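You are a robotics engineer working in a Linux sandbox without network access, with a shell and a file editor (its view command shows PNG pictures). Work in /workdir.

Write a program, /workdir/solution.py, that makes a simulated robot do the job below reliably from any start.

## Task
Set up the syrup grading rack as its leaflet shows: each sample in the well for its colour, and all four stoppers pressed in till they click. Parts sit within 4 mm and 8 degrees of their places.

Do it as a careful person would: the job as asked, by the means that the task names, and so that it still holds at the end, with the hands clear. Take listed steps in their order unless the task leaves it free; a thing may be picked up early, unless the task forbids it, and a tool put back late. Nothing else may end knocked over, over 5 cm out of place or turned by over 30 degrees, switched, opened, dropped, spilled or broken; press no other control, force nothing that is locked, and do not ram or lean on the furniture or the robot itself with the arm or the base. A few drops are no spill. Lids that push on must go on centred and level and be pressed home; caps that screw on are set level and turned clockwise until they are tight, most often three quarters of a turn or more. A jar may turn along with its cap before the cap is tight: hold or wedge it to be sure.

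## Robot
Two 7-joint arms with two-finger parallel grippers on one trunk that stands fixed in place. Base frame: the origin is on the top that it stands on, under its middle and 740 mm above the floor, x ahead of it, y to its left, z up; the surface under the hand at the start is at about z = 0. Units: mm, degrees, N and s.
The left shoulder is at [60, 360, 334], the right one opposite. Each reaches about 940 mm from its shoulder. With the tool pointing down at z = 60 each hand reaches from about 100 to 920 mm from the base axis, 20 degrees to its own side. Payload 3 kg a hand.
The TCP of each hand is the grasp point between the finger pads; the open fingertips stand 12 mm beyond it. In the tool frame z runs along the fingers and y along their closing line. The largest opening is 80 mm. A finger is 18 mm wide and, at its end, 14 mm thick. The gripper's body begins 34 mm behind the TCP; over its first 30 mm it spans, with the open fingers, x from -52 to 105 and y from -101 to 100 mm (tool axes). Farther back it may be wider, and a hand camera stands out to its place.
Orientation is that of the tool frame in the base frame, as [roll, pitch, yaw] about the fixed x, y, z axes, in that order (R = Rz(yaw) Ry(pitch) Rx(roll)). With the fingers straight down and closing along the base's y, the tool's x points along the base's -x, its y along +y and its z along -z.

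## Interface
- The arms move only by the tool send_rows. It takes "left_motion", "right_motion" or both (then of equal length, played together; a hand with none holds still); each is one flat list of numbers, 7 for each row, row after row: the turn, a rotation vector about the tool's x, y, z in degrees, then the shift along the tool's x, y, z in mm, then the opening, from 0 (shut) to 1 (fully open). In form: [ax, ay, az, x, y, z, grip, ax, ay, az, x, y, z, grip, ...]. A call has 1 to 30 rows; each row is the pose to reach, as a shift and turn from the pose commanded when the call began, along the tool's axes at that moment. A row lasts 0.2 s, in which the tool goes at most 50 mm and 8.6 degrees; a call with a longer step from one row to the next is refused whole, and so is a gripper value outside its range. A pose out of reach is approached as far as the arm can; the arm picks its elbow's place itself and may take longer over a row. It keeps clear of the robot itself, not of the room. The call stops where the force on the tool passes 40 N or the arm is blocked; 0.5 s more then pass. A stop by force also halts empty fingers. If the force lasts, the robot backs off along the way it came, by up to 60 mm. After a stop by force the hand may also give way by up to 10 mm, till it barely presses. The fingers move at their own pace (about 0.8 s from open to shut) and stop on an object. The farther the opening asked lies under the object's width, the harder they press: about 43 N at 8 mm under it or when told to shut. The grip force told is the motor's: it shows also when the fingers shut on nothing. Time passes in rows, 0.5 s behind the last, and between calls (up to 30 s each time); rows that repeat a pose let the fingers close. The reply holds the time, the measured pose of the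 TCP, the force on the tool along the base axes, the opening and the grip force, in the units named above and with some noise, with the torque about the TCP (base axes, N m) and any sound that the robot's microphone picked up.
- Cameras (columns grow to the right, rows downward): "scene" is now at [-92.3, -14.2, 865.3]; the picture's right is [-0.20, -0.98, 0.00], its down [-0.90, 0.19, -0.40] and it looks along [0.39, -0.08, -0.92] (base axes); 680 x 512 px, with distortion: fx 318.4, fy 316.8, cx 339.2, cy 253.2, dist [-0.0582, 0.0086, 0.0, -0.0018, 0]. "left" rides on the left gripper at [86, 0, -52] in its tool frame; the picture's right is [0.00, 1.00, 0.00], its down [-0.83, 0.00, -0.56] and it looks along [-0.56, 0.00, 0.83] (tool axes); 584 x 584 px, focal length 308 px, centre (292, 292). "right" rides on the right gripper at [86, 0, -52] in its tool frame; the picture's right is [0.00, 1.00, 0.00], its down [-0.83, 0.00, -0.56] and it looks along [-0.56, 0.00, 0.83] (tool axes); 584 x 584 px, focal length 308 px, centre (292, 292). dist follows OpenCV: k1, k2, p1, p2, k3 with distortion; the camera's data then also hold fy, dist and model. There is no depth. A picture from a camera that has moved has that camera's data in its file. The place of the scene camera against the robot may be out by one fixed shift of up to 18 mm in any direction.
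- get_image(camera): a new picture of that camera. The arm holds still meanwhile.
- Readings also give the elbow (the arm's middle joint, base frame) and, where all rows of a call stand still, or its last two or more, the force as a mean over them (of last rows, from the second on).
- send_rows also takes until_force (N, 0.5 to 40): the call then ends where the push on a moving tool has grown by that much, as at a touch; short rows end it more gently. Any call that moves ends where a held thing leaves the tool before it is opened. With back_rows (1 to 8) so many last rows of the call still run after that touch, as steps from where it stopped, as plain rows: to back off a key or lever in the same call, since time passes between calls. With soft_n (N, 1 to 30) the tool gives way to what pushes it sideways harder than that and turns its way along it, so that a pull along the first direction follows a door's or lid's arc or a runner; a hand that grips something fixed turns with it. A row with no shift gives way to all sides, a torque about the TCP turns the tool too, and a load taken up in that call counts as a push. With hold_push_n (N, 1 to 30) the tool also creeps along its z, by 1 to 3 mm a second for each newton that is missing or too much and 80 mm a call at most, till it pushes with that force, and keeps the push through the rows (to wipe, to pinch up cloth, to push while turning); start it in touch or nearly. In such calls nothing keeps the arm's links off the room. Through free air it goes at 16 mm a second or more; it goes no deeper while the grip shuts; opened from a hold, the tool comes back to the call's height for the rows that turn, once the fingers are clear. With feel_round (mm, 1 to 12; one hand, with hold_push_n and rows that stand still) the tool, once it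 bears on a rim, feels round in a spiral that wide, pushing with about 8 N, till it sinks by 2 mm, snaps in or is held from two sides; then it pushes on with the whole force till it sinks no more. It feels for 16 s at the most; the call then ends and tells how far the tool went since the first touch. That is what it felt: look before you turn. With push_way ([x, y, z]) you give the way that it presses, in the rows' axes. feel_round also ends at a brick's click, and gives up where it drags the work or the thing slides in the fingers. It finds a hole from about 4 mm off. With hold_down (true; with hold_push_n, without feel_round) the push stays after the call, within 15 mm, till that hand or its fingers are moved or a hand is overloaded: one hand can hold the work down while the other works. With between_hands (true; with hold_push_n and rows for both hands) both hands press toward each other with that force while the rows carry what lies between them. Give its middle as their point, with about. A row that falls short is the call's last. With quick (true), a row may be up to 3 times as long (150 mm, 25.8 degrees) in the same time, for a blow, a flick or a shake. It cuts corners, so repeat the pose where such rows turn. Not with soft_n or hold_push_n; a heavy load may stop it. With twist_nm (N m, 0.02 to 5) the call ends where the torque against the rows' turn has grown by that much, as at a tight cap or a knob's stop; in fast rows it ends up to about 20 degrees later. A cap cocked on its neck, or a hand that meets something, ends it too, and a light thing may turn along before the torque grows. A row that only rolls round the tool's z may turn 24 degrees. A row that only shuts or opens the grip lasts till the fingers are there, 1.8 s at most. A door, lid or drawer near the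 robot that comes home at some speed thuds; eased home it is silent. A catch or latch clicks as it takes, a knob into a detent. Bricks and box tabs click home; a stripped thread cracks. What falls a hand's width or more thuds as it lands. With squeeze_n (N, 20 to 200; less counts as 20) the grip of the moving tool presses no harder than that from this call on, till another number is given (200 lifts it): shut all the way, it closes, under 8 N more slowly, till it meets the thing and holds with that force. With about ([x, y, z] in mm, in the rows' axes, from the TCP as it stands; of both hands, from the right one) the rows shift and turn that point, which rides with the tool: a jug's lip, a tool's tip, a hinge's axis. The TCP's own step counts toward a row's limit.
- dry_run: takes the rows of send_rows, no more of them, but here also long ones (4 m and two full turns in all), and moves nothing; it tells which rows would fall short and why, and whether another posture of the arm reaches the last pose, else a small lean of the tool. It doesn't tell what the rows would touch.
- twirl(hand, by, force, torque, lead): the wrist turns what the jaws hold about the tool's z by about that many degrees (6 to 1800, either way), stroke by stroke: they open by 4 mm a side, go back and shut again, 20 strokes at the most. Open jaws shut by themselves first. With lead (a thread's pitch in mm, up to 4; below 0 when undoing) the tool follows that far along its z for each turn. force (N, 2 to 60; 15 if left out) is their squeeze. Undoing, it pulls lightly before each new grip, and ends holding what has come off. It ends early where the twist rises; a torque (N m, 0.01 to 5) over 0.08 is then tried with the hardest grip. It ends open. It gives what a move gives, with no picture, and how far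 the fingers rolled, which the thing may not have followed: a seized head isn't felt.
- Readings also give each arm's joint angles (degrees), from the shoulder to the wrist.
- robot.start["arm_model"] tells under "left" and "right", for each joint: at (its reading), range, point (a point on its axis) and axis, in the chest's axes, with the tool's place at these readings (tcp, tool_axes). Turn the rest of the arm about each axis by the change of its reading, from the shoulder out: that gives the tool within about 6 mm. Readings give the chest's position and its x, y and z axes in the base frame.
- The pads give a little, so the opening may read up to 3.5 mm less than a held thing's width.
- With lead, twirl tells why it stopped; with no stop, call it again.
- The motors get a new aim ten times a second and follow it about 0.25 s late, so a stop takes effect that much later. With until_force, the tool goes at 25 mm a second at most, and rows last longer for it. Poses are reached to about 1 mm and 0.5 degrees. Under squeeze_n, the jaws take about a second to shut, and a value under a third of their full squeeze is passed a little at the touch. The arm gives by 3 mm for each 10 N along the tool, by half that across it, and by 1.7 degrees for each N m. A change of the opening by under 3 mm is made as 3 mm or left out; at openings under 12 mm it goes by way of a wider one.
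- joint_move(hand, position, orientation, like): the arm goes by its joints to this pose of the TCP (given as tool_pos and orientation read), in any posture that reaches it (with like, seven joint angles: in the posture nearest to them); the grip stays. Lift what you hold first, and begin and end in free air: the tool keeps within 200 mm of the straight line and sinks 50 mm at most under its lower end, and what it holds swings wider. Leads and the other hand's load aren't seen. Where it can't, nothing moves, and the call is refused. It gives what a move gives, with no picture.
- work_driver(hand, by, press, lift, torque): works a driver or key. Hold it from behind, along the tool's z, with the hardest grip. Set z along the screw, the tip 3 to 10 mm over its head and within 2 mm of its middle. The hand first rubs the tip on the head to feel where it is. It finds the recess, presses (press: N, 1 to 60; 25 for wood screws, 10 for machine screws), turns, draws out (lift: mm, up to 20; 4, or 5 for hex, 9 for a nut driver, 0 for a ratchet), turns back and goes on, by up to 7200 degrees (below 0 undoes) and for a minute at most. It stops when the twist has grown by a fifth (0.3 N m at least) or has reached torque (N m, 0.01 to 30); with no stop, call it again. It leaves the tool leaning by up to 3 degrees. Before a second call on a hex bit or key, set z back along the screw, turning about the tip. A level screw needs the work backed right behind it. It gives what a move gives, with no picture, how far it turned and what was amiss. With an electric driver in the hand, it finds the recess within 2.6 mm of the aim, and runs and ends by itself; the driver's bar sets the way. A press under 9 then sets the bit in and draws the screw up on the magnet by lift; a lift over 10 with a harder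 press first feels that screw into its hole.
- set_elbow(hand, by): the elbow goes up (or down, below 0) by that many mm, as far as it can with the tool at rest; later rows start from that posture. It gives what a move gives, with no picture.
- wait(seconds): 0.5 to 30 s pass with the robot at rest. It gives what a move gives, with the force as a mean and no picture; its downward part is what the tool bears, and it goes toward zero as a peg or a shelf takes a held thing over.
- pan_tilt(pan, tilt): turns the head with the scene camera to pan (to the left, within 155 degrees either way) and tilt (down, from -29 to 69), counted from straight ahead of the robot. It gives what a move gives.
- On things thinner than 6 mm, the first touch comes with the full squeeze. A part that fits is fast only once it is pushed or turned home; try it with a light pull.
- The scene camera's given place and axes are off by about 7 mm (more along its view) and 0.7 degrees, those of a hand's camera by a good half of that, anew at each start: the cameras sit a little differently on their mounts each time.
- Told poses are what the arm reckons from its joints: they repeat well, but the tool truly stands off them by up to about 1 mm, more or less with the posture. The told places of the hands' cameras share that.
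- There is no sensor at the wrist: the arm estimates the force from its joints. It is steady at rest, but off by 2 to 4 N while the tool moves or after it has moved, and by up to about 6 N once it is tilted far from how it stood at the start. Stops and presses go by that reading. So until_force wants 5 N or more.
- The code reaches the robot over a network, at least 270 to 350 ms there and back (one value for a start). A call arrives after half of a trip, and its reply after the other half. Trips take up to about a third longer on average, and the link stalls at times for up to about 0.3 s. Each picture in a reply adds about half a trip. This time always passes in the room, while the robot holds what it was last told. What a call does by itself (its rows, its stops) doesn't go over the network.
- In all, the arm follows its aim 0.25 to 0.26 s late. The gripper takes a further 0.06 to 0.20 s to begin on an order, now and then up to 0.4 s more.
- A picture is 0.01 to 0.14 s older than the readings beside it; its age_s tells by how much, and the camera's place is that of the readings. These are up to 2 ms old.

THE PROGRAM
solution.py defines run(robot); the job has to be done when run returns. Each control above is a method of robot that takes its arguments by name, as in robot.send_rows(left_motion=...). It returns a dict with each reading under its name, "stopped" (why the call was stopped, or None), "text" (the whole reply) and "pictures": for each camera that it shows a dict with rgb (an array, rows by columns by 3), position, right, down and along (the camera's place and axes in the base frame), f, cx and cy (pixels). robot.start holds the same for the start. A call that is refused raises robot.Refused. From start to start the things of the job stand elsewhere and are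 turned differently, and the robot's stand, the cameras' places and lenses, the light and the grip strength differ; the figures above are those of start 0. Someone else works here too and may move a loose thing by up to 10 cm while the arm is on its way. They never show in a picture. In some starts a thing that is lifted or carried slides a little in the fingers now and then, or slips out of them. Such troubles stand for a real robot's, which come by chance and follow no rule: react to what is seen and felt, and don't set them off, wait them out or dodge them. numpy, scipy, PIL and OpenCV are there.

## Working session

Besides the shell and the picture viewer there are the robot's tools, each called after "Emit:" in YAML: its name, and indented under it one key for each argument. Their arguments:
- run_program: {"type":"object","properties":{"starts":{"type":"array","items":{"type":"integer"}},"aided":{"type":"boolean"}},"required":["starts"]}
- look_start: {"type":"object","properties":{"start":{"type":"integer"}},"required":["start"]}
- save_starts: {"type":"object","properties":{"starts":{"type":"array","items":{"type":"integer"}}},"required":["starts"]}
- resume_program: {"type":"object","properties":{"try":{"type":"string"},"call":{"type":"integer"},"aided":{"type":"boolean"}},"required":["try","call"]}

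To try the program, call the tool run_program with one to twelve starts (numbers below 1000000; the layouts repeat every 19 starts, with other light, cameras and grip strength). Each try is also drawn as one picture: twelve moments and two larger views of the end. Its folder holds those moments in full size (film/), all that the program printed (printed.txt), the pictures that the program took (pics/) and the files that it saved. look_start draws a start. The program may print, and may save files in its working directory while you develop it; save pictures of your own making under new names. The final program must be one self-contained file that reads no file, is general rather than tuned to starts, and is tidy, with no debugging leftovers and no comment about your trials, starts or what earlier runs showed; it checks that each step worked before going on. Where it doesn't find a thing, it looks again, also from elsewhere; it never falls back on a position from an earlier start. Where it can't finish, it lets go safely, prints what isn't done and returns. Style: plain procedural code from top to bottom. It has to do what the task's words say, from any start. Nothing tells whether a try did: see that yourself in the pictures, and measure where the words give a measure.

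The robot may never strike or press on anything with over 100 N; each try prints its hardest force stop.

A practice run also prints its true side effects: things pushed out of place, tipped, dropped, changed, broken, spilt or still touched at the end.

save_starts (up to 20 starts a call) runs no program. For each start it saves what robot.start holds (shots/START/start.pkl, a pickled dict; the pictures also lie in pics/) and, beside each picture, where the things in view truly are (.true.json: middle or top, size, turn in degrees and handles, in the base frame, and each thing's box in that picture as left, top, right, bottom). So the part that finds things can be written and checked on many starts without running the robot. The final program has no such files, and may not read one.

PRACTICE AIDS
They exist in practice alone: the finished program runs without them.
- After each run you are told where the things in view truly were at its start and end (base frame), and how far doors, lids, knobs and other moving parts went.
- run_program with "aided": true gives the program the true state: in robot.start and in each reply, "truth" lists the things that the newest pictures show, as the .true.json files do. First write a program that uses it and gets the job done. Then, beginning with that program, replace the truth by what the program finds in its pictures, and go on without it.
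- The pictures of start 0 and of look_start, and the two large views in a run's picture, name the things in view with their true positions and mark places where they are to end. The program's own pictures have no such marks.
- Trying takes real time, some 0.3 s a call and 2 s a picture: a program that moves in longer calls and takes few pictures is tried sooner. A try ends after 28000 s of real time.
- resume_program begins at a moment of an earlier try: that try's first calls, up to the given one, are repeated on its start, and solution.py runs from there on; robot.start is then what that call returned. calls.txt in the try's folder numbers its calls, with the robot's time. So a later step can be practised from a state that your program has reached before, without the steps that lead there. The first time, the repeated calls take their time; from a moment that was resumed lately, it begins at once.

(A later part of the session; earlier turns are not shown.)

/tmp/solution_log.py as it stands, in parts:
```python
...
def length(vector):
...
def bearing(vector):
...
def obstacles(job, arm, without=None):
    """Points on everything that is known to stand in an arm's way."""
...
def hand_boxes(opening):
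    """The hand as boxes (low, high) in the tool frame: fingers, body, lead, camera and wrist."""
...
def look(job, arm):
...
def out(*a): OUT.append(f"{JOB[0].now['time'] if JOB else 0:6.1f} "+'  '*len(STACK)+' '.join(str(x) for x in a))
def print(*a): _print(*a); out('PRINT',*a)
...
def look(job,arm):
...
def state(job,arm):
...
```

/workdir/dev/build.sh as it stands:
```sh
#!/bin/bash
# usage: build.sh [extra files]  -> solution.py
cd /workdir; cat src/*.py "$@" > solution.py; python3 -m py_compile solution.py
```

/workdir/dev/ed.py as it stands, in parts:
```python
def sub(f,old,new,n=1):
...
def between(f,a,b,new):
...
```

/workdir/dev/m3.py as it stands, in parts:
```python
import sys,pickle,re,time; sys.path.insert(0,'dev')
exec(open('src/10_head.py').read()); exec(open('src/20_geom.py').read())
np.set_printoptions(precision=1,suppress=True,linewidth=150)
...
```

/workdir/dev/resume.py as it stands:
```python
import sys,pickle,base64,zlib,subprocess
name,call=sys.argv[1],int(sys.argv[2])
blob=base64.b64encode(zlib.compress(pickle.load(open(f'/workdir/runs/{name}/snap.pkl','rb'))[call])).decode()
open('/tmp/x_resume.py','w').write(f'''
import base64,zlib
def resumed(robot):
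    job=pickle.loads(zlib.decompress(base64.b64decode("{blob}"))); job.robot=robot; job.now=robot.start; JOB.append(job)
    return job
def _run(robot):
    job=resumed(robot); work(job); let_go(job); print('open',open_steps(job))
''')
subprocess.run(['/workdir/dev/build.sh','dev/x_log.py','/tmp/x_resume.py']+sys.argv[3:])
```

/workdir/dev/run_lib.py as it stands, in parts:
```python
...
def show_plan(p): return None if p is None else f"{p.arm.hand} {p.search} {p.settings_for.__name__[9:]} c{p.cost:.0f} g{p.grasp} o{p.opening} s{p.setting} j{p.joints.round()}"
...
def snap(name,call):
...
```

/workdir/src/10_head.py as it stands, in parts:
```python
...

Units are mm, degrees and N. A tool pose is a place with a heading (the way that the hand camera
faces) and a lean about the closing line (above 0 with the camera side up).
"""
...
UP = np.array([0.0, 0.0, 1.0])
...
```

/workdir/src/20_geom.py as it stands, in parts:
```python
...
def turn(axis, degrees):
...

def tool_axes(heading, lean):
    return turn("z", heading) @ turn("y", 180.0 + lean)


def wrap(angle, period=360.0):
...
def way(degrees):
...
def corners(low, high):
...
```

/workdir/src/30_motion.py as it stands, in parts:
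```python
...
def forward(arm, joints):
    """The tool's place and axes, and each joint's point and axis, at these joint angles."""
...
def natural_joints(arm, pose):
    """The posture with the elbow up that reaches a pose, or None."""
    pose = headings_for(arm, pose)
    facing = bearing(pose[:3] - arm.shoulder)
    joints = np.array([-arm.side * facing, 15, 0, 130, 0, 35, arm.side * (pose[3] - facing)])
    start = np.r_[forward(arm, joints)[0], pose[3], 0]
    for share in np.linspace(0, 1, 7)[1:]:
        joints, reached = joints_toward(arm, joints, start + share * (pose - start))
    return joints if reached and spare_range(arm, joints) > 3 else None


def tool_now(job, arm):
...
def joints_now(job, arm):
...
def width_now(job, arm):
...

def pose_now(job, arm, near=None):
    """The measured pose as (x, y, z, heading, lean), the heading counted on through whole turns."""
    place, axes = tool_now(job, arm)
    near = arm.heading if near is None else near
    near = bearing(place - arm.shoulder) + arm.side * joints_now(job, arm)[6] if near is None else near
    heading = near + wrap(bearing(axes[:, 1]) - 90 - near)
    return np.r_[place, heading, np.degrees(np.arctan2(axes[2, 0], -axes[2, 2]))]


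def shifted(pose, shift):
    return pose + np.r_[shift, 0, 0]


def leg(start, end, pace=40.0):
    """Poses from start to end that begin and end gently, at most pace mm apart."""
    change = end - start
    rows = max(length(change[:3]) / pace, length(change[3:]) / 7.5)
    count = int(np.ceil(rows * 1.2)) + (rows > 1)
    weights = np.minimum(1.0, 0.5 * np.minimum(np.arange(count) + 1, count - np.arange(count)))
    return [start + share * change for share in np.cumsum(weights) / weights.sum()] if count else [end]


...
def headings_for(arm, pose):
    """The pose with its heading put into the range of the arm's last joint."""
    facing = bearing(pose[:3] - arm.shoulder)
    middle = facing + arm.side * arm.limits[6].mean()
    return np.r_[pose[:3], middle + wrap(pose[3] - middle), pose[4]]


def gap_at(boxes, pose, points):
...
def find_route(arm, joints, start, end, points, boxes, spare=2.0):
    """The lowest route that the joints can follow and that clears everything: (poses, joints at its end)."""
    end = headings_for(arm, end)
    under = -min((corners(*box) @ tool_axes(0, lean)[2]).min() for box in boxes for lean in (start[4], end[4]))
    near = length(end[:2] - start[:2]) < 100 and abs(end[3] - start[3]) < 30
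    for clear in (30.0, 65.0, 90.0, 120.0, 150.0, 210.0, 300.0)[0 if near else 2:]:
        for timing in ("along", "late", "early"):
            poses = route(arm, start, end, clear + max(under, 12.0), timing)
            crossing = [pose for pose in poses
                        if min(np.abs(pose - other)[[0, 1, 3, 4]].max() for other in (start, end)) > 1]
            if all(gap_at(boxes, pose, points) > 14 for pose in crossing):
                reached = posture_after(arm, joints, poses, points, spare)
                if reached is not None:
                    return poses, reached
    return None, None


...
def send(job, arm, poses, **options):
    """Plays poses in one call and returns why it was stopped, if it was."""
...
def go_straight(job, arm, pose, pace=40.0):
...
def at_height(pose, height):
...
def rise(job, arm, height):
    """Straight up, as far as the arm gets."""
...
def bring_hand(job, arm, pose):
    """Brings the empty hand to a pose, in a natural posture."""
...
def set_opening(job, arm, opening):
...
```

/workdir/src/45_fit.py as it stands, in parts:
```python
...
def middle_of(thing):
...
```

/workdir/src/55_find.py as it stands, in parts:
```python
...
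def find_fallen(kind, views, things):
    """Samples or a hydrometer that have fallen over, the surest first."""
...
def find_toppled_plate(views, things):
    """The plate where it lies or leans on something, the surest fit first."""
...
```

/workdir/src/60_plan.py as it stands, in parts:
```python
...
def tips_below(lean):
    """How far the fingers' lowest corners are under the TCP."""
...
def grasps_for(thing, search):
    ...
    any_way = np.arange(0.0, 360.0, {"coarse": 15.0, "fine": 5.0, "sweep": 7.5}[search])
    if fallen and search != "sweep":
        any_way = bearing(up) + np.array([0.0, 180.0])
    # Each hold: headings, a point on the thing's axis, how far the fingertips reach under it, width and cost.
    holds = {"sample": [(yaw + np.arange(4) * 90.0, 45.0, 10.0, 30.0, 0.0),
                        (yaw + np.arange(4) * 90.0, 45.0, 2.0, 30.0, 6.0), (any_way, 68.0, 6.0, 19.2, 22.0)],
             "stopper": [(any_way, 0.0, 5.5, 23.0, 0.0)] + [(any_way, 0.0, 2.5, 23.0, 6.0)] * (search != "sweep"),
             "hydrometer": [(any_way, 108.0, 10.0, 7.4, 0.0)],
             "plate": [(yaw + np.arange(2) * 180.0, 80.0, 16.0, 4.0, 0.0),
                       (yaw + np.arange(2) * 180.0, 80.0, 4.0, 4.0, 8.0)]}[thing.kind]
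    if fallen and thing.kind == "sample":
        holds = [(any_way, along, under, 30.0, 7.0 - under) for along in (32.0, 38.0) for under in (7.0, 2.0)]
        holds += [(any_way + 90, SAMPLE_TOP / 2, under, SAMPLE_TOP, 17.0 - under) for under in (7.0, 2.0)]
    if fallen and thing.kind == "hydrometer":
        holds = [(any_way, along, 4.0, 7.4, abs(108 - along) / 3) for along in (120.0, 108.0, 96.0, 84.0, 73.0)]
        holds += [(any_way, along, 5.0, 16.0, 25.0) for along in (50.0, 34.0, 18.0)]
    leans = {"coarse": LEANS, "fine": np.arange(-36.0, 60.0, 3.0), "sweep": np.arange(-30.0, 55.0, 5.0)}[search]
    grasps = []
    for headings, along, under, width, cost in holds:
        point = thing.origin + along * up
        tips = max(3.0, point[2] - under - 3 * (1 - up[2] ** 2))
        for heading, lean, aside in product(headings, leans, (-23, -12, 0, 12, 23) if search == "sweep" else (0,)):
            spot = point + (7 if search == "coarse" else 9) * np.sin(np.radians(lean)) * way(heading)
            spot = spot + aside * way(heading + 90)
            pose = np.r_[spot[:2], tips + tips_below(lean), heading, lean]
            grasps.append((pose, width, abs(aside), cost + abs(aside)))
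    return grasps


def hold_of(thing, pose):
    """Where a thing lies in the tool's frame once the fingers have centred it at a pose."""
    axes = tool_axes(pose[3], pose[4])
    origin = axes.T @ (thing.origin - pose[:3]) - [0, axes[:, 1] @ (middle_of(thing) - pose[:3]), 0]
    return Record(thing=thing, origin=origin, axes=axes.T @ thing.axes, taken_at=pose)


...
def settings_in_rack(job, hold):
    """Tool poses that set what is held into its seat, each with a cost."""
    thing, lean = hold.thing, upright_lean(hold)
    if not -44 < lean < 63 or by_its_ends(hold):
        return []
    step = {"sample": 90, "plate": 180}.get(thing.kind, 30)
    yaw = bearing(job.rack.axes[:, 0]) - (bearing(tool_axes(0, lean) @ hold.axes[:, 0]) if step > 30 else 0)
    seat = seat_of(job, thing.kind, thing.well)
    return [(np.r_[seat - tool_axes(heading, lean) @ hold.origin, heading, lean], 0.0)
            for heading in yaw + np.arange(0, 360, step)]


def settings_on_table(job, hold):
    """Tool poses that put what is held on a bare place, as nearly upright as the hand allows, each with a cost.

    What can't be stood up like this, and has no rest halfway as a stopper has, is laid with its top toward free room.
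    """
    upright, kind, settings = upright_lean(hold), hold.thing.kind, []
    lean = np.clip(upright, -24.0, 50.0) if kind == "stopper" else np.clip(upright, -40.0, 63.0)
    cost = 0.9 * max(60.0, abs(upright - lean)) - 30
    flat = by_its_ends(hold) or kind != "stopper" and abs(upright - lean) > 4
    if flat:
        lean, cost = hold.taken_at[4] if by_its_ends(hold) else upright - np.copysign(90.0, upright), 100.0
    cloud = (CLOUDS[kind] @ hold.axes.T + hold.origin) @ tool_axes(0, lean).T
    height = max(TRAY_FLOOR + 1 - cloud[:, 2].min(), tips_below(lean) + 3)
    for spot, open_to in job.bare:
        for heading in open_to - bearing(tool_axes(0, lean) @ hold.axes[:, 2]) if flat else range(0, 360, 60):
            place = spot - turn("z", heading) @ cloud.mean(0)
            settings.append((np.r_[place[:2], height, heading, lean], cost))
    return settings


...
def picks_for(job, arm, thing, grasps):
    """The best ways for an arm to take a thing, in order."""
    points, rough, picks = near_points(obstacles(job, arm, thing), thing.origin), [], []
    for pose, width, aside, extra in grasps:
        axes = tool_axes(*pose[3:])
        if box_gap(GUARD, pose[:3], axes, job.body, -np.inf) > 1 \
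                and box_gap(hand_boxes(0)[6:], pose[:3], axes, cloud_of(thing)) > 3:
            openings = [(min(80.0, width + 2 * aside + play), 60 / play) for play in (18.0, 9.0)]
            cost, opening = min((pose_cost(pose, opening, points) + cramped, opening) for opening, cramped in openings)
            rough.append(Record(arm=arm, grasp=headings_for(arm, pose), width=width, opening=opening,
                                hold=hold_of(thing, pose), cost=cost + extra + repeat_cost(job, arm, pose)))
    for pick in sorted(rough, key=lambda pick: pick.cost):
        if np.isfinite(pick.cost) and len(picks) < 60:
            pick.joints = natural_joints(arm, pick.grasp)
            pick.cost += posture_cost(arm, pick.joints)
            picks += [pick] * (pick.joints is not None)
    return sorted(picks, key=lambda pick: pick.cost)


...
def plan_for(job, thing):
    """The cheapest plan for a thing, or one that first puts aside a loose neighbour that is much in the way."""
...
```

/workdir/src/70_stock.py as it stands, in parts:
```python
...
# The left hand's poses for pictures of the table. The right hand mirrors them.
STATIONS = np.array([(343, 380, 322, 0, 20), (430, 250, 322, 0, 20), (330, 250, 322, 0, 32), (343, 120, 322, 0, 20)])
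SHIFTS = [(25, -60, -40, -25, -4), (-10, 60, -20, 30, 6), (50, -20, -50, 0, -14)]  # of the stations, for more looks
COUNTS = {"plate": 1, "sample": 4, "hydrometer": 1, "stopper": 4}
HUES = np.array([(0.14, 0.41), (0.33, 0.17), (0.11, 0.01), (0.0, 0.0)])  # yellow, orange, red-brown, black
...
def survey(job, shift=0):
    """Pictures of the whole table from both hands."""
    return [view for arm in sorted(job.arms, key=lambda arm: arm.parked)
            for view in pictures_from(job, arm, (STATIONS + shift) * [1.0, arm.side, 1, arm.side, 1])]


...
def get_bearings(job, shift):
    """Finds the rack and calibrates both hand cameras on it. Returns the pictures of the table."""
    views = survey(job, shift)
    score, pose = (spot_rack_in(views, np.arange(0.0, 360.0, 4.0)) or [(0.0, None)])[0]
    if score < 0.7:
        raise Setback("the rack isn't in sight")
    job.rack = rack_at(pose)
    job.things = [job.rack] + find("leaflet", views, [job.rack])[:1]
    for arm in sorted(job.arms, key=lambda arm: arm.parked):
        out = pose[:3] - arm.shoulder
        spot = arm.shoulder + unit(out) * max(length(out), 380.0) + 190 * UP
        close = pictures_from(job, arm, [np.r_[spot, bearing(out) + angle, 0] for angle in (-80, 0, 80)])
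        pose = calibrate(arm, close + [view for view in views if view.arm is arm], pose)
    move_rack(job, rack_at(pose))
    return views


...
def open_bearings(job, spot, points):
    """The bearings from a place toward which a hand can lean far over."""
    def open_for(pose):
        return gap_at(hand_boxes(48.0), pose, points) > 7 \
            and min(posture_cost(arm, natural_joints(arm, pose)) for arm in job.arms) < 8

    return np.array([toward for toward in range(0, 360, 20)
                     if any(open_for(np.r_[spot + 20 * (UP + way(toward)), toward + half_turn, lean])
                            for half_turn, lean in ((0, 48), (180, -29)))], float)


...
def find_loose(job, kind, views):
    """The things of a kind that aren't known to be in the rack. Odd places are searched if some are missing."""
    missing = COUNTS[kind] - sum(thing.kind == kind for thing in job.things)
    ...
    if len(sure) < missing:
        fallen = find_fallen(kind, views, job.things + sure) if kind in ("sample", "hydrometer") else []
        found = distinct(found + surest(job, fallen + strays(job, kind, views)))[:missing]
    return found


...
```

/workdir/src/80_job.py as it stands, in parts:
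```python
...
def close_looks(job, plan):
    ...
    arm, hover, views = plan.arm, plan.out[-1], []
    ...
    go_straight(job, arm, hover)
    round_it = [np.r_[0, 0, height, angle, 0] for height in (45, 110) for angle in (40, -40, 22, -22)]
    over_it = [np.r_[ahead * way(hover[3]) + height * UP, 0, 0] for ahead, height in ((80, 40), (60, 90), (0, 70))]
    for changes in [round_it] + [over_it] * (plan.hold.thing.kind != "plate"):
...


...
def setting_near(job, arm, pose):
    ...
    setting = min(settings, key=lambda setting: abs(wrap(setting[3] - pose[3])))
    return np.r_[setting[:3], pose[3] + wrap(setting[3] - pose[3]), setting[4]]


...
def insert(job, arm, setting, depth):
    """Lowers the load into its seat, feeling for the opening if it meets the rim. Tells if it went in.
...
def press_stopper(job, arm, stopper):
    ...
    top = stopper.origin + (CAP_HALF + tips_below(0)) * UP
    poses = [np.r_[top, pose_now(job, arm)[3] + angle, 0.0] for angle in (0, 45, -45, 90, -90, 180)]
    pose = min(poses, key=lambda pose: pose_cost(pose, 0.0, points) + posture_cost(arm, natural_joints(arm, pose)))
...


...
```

View /tmp/v.png

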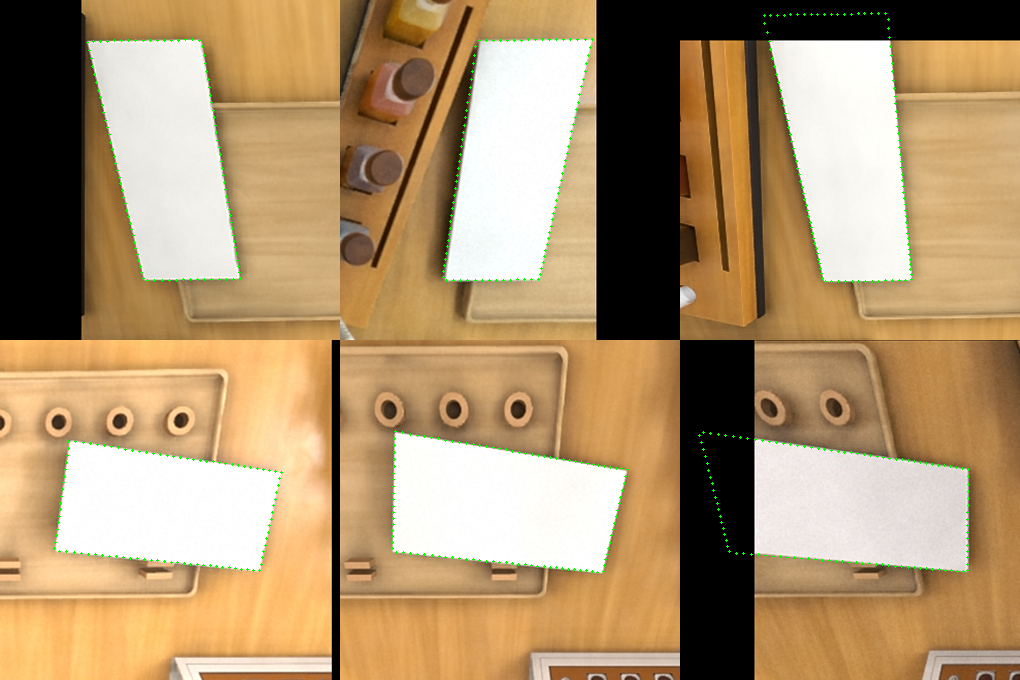

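```bash
cd /workdir; grep "STEP ('plate" runs/030_start139/out.txt runs/028_start121/out.txt | head -12; cat > /tmp/x_pinch.py <<'E'
def _run(robot):
    job=resumed(robot); arm=job.arms[1]
    views=survey(job); pl=find_toppled_plate(views,job.things)[0]; job.things.append(pl); print(pl.score,middle_of(pl))
    C=[(pl.origin+pl.axes@[x,0,z], pl.axes@[-np.sign(x),0,np.sign(45-z)]/2**.5) for x in (-100,100) for z in (0,90)]
    c,b=min(C,key=lambda e:length(e[0][:2]-[287,-169]))
    for d,sq in ((26,200),(26,20)):
        pose=np.r_[c+(d-9)*b+2*UP,bearing(b),-np.degrees(np.arcsin(b[2]))]
        print('pose',pose,gap_at(hand_boxes(75),pose,obstacles(job,arm,pl)))
        job.things.remove(pl) if pl in job.things else None
        set_opening(job,arm,75); bring_hand(job,arm,shifted(pose,45*UP)); look(job,arm)
        send(job,arm,leg(pose_now(job,arm),headings_for(arm,pose),5),until_force=8); print('down',state(job,arm))
        arm.opening=0; job.now=robot.send_rows(right_motion=[0.0]*7,squeeze_n=sq); print('shut',state(job,arm)); look(job,arm)
        if width_now(job,arm)>15:
            go_straight(job,arm,shifted(pose_now(job,arm),100*UP),15); print('up',state(job,arm)); v=look(job,arm)
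            print([t for t in TRUTH if 'plate' in t['name']]); job.now=robot.wait(seconds=5); print('wait',state(job,arm)); look(job,arm); print([t for t in TRUTH if 'plate' in t['name']])
            break
        rise(job,arm,250); views=survey(job); pl=find_toppled_plate(views,job.things)[0]; print(pl.score,middle_of(pl))
        C=[(pl.origin+pl.axes@[x,0,z], pl.axes@[-np.sign(x),0,np.sign(45-z)]/2**.5) for x in (-100,100) for z in (0,90)]
        c,b=min(C,key=lambda e:length(e[0][:2]-[287,-169]))
E
c=$(grep "STEP ('plate" runs/030_start139/out.txt | sed -n 2p | awk '{print $NF}'); echo $c; python3 dev/resume.py 030_start139 $c /tmp/x_pinch.py
```

```text
runs/030_start139/out.txt: 522.0 STEP ('plate', 0) call 286
runs/030_start139/out.txt: 609.1 STEP ('plate', 0) call 340
runs/030_start139/out.txt: 675.8 STEP ('plate', 0) call 380
runs/030_start139/out.txt: 739.9 STEP ('plate', 0) call 418
runs/030_start139/out.txt: 865.1 STEP ('plate', 0) call 495
runs/030_start139/out.txt: 991.7 STEP ('plate', 0) call 570
runs/028_start121/out.txt: 739.7 STEP ('plate', 0) call 301
runs/028_start121/out.txt: 837.9 STEP ('plate', 0) call 357
runs/028_start121/out.txt: 910.0 STEP ('plate', 0) call 397
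runs/028_start121/out.txt: 978.8 STEP ('plate', 0) call 435
runs/028_start121/out.txt:1118.5 STEP ('plate', 0) call 512
runs/028_start121/out.txt:1252.9 STEP ('plate', 0) call 587
340
```

Emit:
resume_program:
  try: "030_start139"
  call: 340
  aided: true

```text
start 139: the program ran to its end; ended at 651 s after 23 calls; force stops 0; side effects: none; picture: runs/031_start139/film.png
truly, at the start (base frame, mm): grading rack middle [313.0, 153.0, 20.0], turned -158.0 degrees; golden syrup sample middle [375.0, 350.0, 43.0], turned -86.0 degrees; amber syrup sample middle [299.0, 418.0, 43.0], turned 45.0 degrees; dark syrup sample middle [356.0, 427.0, 43.0], turned 162.0 degrees; very dark syrup sample middle [326.0, 360.0, 43.0], turned 9.0 degrees; hydrometer middle [333.0, -150.0, 72.0], turned -90.0 degrees; backing plate middle [398.0, -150.0, 51.0], turned -90.0 degrees; stopper middle [312.0, -88.0, 18.0], turned 110.0 degrees; stopper middle [148.0, -220.0, 12.0], turned 56.0 degrees; stopper middle [293.0, -137.0, 18.0], turned 46.0 degrees; stopper middle [207.0, -170.0, 12.0], turned -67.0 degrees; syrup grading leaflet middle [594.0, 166.0, 133.0], turned -90.0 degrees; sample tray middle [330.0, 395.0, 6.0], turned -90.0 degrees; green t-shirt middle [409.0, 612.0, 32.0], its own corners (two of the hem, then the upper outer ends) [[405.0, 691.0, 1.0], [413.0, 619.0, 1.0], [311.0, 563.0, 1.0], [486.0, 667.0, 1.0]], the middle of its top edge [387.0, 528.0, 5.0], 21% lying open; stopper tray middle [330.0, -150.0, 15.0], turned -90.0 degrees
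truly, at the end (base frame, mm): grading rack middle [313.0, 153.0, 20.0], turned -158.0 degrees; golden syrup sample middle [405.0, 204.0, 53.0], turned -68.0 degrees; amber syrup sample middle [354.0, 182.0, 53.0], turned 22.0 degrees; dark syrup sample middle [304.0, 163.0, 53.0], turned 112.0 degrees; very dark syrup sample middle [252.0, 142.0, 53.0], turned -68.0 degrees; hydrometer middle [205.0, 124.0, 82.0], turned -87.0 degrees; backing plate middle [344.0, -76.0, 25.0], turned -98.0 degrees; stopper middle [405.0, 204.0, 91.0], turned 111.0 degrees; stopper middle [252.0, 142.0, 91.0], turned -4.0 degrees; stopper middle [354.0, 182.0, 91.0], turned -179.0 degrees; stopper middle [304.0, 163.0, 91.0], turned -75.0 degrees; stopper tray middle [330.0, -150.0, 15.0], turned -90.0 degrees; syrup grading leaflet middle [594.0, 166.0, 133.0], turned -90.0 degrees
0.7282475670643609 [343.6 -75.7  24.8]
pose [ 300.  -158.6   34.5   38.2    0.3] 8.412543071387795
3, in run
    try: _run(Wrap(robot))
         ~~~~^^^^^^^^^^^^^
  File "solution.py", line 2063, in _run
    set_opening(job,arm,75); bring_hand(job,arm,shifted(pose,45*UP)); look(job,arm)
                                                                      ~~~~^^^^^^^^^
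  File "solution.py", line 1985, in look
    LOG.append(dict(tag='survey' if 'survey' in STACK else 'calib' if 'get_bearings' in STACK else (STACK[-1],),cam=arm.hand,pic=r['pictures'][arm.hand],truth=tr,now={k:v for k,v in job.now.items() if k not in('pictures','truth','text')}))
                                                                                                    ~~~~~^^^^
IndexError: list index out of range
```

```bash
cd /workdir; sed -i 's/else (STACK\[-1\],),cam/else tuple(STACK[-1:]),cam/' dev/x_log.py; python3 dev/resume.py 030_start139 340 /tmp/x_pinch.py
```

```text
(no output)
```

Emit:
resume_program:
  try: "030_start139"
  call: 340
  aided: true

```text
start 139: the program ran to its end; ended at 715 s after 57 calls; force stops 0; side effects: gk right is still touched; picture: runs/032_start139/film.png
truly, at the start (base frame, mm): grading rack middle [313.0, 153.0, 20.0], turned -158.0 degrees; golden syrup sample middle [375.0, 350.0, 43.0], turned -86.0 degrees; amber syrup sample middle [299.0, 418.0, 43.0], turned 45.0 degrees; dark syrup sample middle [356.0, 427.0, 43.0], turned 162.0 degrees; very dark syrup sample middle [326.0, 360.0, 43.0], turned 9.0 degrees; hydrometer middle [333.0, -150.0, 72.0], turned -90.0 degrees; backing plate middle [398.0, -150.0, 51.0], turned -90.0 degrees; stopper middle [312.0, -88.0, 18.0], turned 110.0 degrees; stopper middle [148.0, -220.0, 12.0], turned 56.0 degrees; stopper middle [293.0, -137.0, 18.0], turned 46.0 degrees; stopper middle [207.0, -170.0, 12.0], turned -67.0 degrees; syrup grading leaflet middle [594.0, 166.0, 133.0], turned -90.0 degrees; sample tray middle [330.0, 395.0, 6.0], turned -90.0 degrees; green t-shirt middle [409.0, 612.0, 32.0], its own corners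 (two of the hem, then the upper outer ends) [[405.0, 691.0, 1.0], [413.0, 619.0, 1.0], [311.0, 563.0, 1.0], [486.0, 667.0, 1.0]], the middle of its top edge [387.0, 528.0, 5.0], 21% lying open; stopper tray middle [330.0, -150.0, 15.0], turned -90.0 degrees
truly, at the end (base frame, mm): grading rack middle [313.0, 153.0, 20.0], turned -158.0 degrees; golden syrup sample middle [405.0, 204.0, 53.0], turned -68.0 degrees; amber syrup sample middle [354.0, 182.0, 53.0], turned 22.0 degrees; dark syrup sample middle [304.0, 163.0, 53.0], turned 112.0 degrees; very dark syrup sample middle [252.0, 142.0, 53.0], turned -68.0 degrees; hydrometer middle [205.0, 124.0, 82.0], turned -87.0 degrees; backing plate middle [371.0, -7.0, 41.0], turned -83.0 degrees; stopper middle [405.0, 204.0, 91.0], turned 111.0 degrees; stopper middle [252.0, 142.0, 91.0], turned -4.0 degrees; stopper middle [354.0, 182.0, 91.0], turned -179.0 degrees; stopper middle [304.0, 163.0, 91.0], turned -75.0 degrees; stopper tray middle [312.0, -142.0, 117.0], turned -92.0 degrees; syrup grading leaflet middle [594.0, 166.0, 133.0], turned -90.0 degrees
0.7456923487611895 [343.6 -75.6  24.8]
pose [ 300.  -158.5   34.5   38.2    0.4] 8.461815271717715
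down [ 300.2 -158.    34.3   38.4    0.2] F[-1.1, -0.3, -0.5] M[0.08, -0.13, 0.02] w74.7 
shut [ 300.1 -158.2   34.3   38.4    0.2] F[-1.2, -0.3, -0.9] M[0.09, -0.14, 0.02] w0.0 
0.7501159404613523 [351.3 -52.1  22.4]
pose [ 318.9 -139.8   34.    45.6    1.6] 9.53794985859168
down [ 318.2 -139.3   34.2   45.8    1.9] F[0.4, -0.2, -1.1] M[-0.04, 0.1, 0.04] w74.9 
shut [ 318.3 -139.6   34.3   45.9    1.5] F[0.4, -1.3, -0.5] M[0.11, 0.23, -0.04] w27.4 
up [ 318.4 -139.9  133.7   45.9    1.5] F[0.4, 0.7, -4.9] M[-0.12, 0.1, 0.04] w27.2 
[{'name': 'backing plate', 'centre': [367.0, -12.0, 43.0], 'size': [200.0, 4.0, 90.0], 'yaw': -83.0, 'tilt': 87, 'foot_top_z': [0.0, 87.0]}]
wait [ 318.  -139.5  134.1   45.9    1.5] F[-0.3, 0.5, -4.7] M[-0.02, 0.04, 0.0] w27.0 
[{'name': 'backing plate', 'centre': [371.0, -7.0, 41.0], 'size': [200.0, 4.0, 90.0], 'yaw': -83.0, 'tilt': 90, 'foot_top_z': [0.0, 81.0]}]
```

```bash
cd /workdir; cp -r src /tmp/src_before_roll; cat > /tmp/e.py <<'E'
import sys; sys.path.insert(0,'/workdir/dev')
from ed import *
sub('10_head.py','''Units are mm, degrees and N. A tool pose is a place with a heading (the way that the hand camera
faces) and a lean about the closing line (above 0 with the camera side up).''','''Units are mm, degrees and N. A tool pose is a place with a heading (the way that the hand camera faces), a lean
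about the closing line (above 0 with the camera side up) and a roll (above 0 with the left finger down).''')
sub('20_geom.py','''def tool_axes(heading, lean):
    return turn("z", heading) @ turn("y", 180.0 + lean)
''','''def tool_axes(heading, lean, roll=0.0):
    return turn("ZYX", (heading, 180.0 + lean, roll))


def tool_pose(place, heading, lean=0.0, roll=0.0):
    return np.r_[place, heading, lean, roll]
''')
m='30_motion.py'
sub(m,'tool_axes(pose[3], pose[4])','tool_axes(*pose[3:])',0)
sub(m,'start = np.r_[forward(arm, joints)[0], pose[3], 0]','start = tool_pose(forward(arm, joints)[0], pose[3])')
between(m,'def pose_now','def leg(','''def pose_now(job, arm, near=None):
    """The measured pose, its heading counted on through whole turns."""
    place, axes = tool_now(job, arm)
    near = arm.heading if near is None else near
    near = bearing(place - arm.shoulder) + arm.side * joints_now(job, arm)[6] if near is None else near
    lean, roll = np.degrees([np.arcsin(axes[2, 0]), np.arctan2(-axes[2, 1], -axes[2, 2])])
    return tool_pose(place, near + wrap(bearing(-axes[:, 0]) - near), lean, roll)


def shifted(pose, shift):
    return pose + tool_pose(shift, 0.0)


''')
sub(m,'middle + wrap(pose[3] - middle), pose[4]]','middle + wrap(pose[3] - middle), pose[4:]]')
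sub(m,'''(corners(*box) @ tool_axes(0, lean)[2]).min() for box in boxes for lean in (start[4], end[4]))''','''(corners(*box) @ tool_axes(*pose[3:])[2]).min() for box in boxes for pose in (start, end))''')
sub(m,'''                        if min(np.abs(pose - other)[[0, 1, 3, 4]].max() for other in (start, end)) > 1]''','''                        if min(np.abs(at_height(pose - other, 0.0)).max() for other in (start, end)) > 1]''')
p='60_plan.py'
sub(p,'pose = np.r_[spot[:2], tips + tips_below(lean), heading, lean]','pose = tool_pose([*spot[:2], tips + tips_below(lean)], heading, lean)')
sub(p,'axes = tool_axes(pose[3], pose[4])','axes = tool_axes(*pose[3:])')
sub(p,'(np.r_[seat - tool_axes(heading, lean) @ hold.origin, heading, lean], 0.0)','(tool_pose(seat - tool_axes(heading, lean) @ hold.origin, heading, lean), 0.0)')
sub(p,'(np.r_[place[:2], height, heading, lean], cost)','(tool_pose([*place[:2], height], heading, lean), cost)')
sub(p,'''             "plate": [(yaw + np.arange(2) * 180.0, 80.0, 16.0, 4.0, 0.0),
                       (yaw + np.arange(2) * 180.0, 80.0, 4.0, 4.0, 8.0)]}[thing.kind]''','''             "plate": [(yaw + np.arange(2) * 180.0, 80.0, under, 4.0, 26.0 - under) for under in (26.0, 16.0, 4.0)]
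             }[thing.kind]''')
s='70_stock.py'
between(s,'STATIONS =','COUNTS =','''STATIONS = np.array([tool_pose((x, y, 322), 0, lean)
                     for x, y, lean in ((343, 380, 20), (430, 250, 20), (330, 250, 32), (343, 120, 20))])
SHIFTS = [(25, -60, -40, -25, -4, 0), (-10, 60, -20, 30, 6, 0), (50, -20, -50, 0, -14, 0)]  # for more looks
''')
sub(s,'[1.0, arm.side, 1, arm.side, 1]','[1.0, arm.side, 1, arm.side, 1, 1]')
sub(s,'[np.r_[spot, bearing(out) + angle, 0] for angle','[tool_pose(spot, bearing(out) + angle) for angle')
sub(s,'open_for(np.r_[spot + 20 * (UP + way(toward)), toward + half_turn, lean])','open_for(tool_pose(spot + 20 * (UP + way(toward)), toward + half_turn, lean))')
sub(s,'''        fallen = find_fallen(kind, views, job.things + sure) if kind in ("sample", "hydrometer") else []
''','''        fallen = find_fallen(kind, views, job.things + sure) if kind in ("sample", "hydrometer") else []
        fallen += find_toppled_plate(views, job.things) if kind == "plate" else []
''')
j='80_job.py'
sub(j,'[np.r_[0, 0, height, angle, 0] for height','[tool_pose(height * UP, angle) for height')
sub(j,'[np.r_[ahead * way(hover[3]) + height * UP, 0, 0] for ahead, height in ((80, 40), (60, 90), (0, 70))]','[tool_pose(ahead * way(hover[3]) + height * UP, 0) for ahead, height in ((80, 40), (60, 90), (0, 70))]')
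sub(j,'pose[3] + wrap(setting[3] - pose[3]), setting[4]]','pose[3] + wrap(setting[3] - pose[3]), setting[4:]]')
sub(j,'poses = [np.r_[top, pose_now(job, arm)[3] + angle, 0.0] for angle','poses = [tool_pose(top, pose_now(job, arm)[3] + angle) for angle')
E
python3 /tmp/e.py; grep -n "np.r_\[" src/[3678]*.py | cut -c1-150; dev/build.sh; python3 dev/lint.py; cat > /tmp/a.py <<'E'
import sys; sys.path.insert(0,'/workdir/dev')
from run_lib import *
A=tool_axes(30,20,35); print(np.abs(A-turn('z',30)@turn('y',200)@turn('x',35)).max(), A[:,1], way(120.))
import re
for n in ('030_start133','030_start138','030_start140','030_start137','030_start134','030_start149'):
    c=[int(l.split()[-1]) for l in open(f'/workdir/runs/{n}/out.txt') if "STEP ('plate" in l][0]
    job=snap(n,c); job.tried=[]; th=[t for t in job.things if t.kind=='plate'][0]; print(n,c,show_plan(plan_for(job,th)))
E
python3 /tmp/a.py 2>&1 | grep -v -i "deprec\|job=pickle"
```

```text
src/30_motion.py:40:        error = np.r_[(pose[:3] - tcp) / 300, skew[2, 1] / 2, skew[0, 2] / 2, skew[1, 0] / 2]
src/30_motion.py:122:    first, last = np.r_[start[:2], top, start[3:]], np.r_[end[:2], top, end[3:]]
src/30_motion.py:123:    middle = {"early": np.r_[first[:3], last[3:]], "late": np.r_[last[:3], first[3:]]}.get(timing)
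src/30_motion.py:143:    return np.r_[pose[:3], middle + wrap(pose[3] - middle), pose[4:]]
src/30_motion.py:169:    rows = [np.r_[spin_of(axes.T @ tool_axes(*pose[3:])), axes.T @ (pose[:3] - place), arm.opening / 80]
src/30_motion.py:205:    bends = np.r_[length(np.diff(steps, axis=0)), 9.0] + 0.1 * (np.arange(len(poses)) % 6 == 5)
src/30_motion.py:226:    return np.r_[pose[:2], height, pose[3:]]
src/60_plan.py:77:    return job.rack.axes @ np.r_[spot, RACK_FLOOR] + job.rack.origin
src/60_plan.py:136:            apart = length(np.r_[(other[:3] - pose[:3]) / 14, wrap(other[3] - pose[3]) / 20, (other[4] - pose[4]) / 8])
src/70_stock.py:54:    spotted = [spot_rack(view, np.r_[330.0, view.eye[1]], np.array([190, 300]), yaws) for view in views]
src/70_stock.py:64:            fits.append(fit_rack(job, rack_at(pose + np.r_[along * way(pose[3]), 0]), views))
src/80_job.py:130:    return np.r_[setting[:3], pose[3] + wrap(setting[3] - pose[3]), setting[4:]]
unused top ['run']
attrs never read set()
1970 lines; long: []
1.1102230246251565e-16 [-0.6  0.6 -0.5] [-0.5  0.9  0. ]
030_start133 397 right coarse in_rack c28 g[ 414.3 -368.8   81.4   86.8    0.     0. ] o22.0 s[379.3 -51.1  92.   95.5   0.    0. ] j[ -1.   3.   0. 164.  -0.  13. -88.]
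030_start138 464 left coarse in_rack c24 g[ 392.7 -248.6   72.6  -86.7    0.     0. ] o22.0 s[336.  -35.3  81.9  -1.1   0.    0. ] j[ 61.  45.   0.  92.   0.  44. -25.]
030_start140 285 right coarse in_rack c26 g[ 398.1 -467.    73.2   90.9    0.     0. ] o22.0 s[295.3 -91.2  81.9 -14.8  -0.    0. ] j[ -18.    5.    0.  164.    0.   11. -109.]
030_start137 283 left coarse in_rack c25 g[ 397.3 -199.7   71.8  -89.9    0.     0. ] o22.0 s[401.5 109.4  82.  -86.6   0.    0. ] j[ 59.  39.  -0. 103.   0.  38. -31.]
030_start134 364 right coarse in_rack c26 g[ 403.8 -131.    81.8   93.1    0.     0. ] o22.0 s[313.8  90.3  92.  136.4  -0.    0. ] j[ 34.  10.  -0. 153.  -0.  17. -59.]
030_start149 342 right coarse in_rack c30 g[ 404.  -437.9   83.1   92.     0.     0. ] o22.0 s[ 352.8 -148.3   92.    37.1    0.     0. ] j[ -13.    3.   -0.  164.   -0.   13. -105.]
```

```bash
cd /workdir; wc -l src/*.py; dev/build.sh; python3 dev/lint.py; ls runs | tail -20; cat dev/build.sh
```

```text
   27 src/10_head.py
   78 src/20_geom.py
   99 src/25_shapes.py
  342 src/30_motion.py
   96 src/40_views.py
  162 src/45_fit.py
   78 src/50_rack.py
  256 src/55_find.py
  263 src/60_plan.py
  229 src/70_stock.py
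  339 src/80_job.py
 1969 total
unused top ['run']
attrs never read set()
1970 lines; long: []
028_start118
028_start119
028_start121
028_start122
028_start127
028_start128
028_start130
029_start117
030_start133
030_start134
030_start135
030_start136
030_start137
030_start138
030_start139
030_start140
030_start141
030_start149
031_start139
032_start139
#!/bin/bash
# usage: build.sh [extra files]  -> solution.py
cd /workdir; cat src/*.py "$@" > solution.py; python3 -m py_compile solution.py
```

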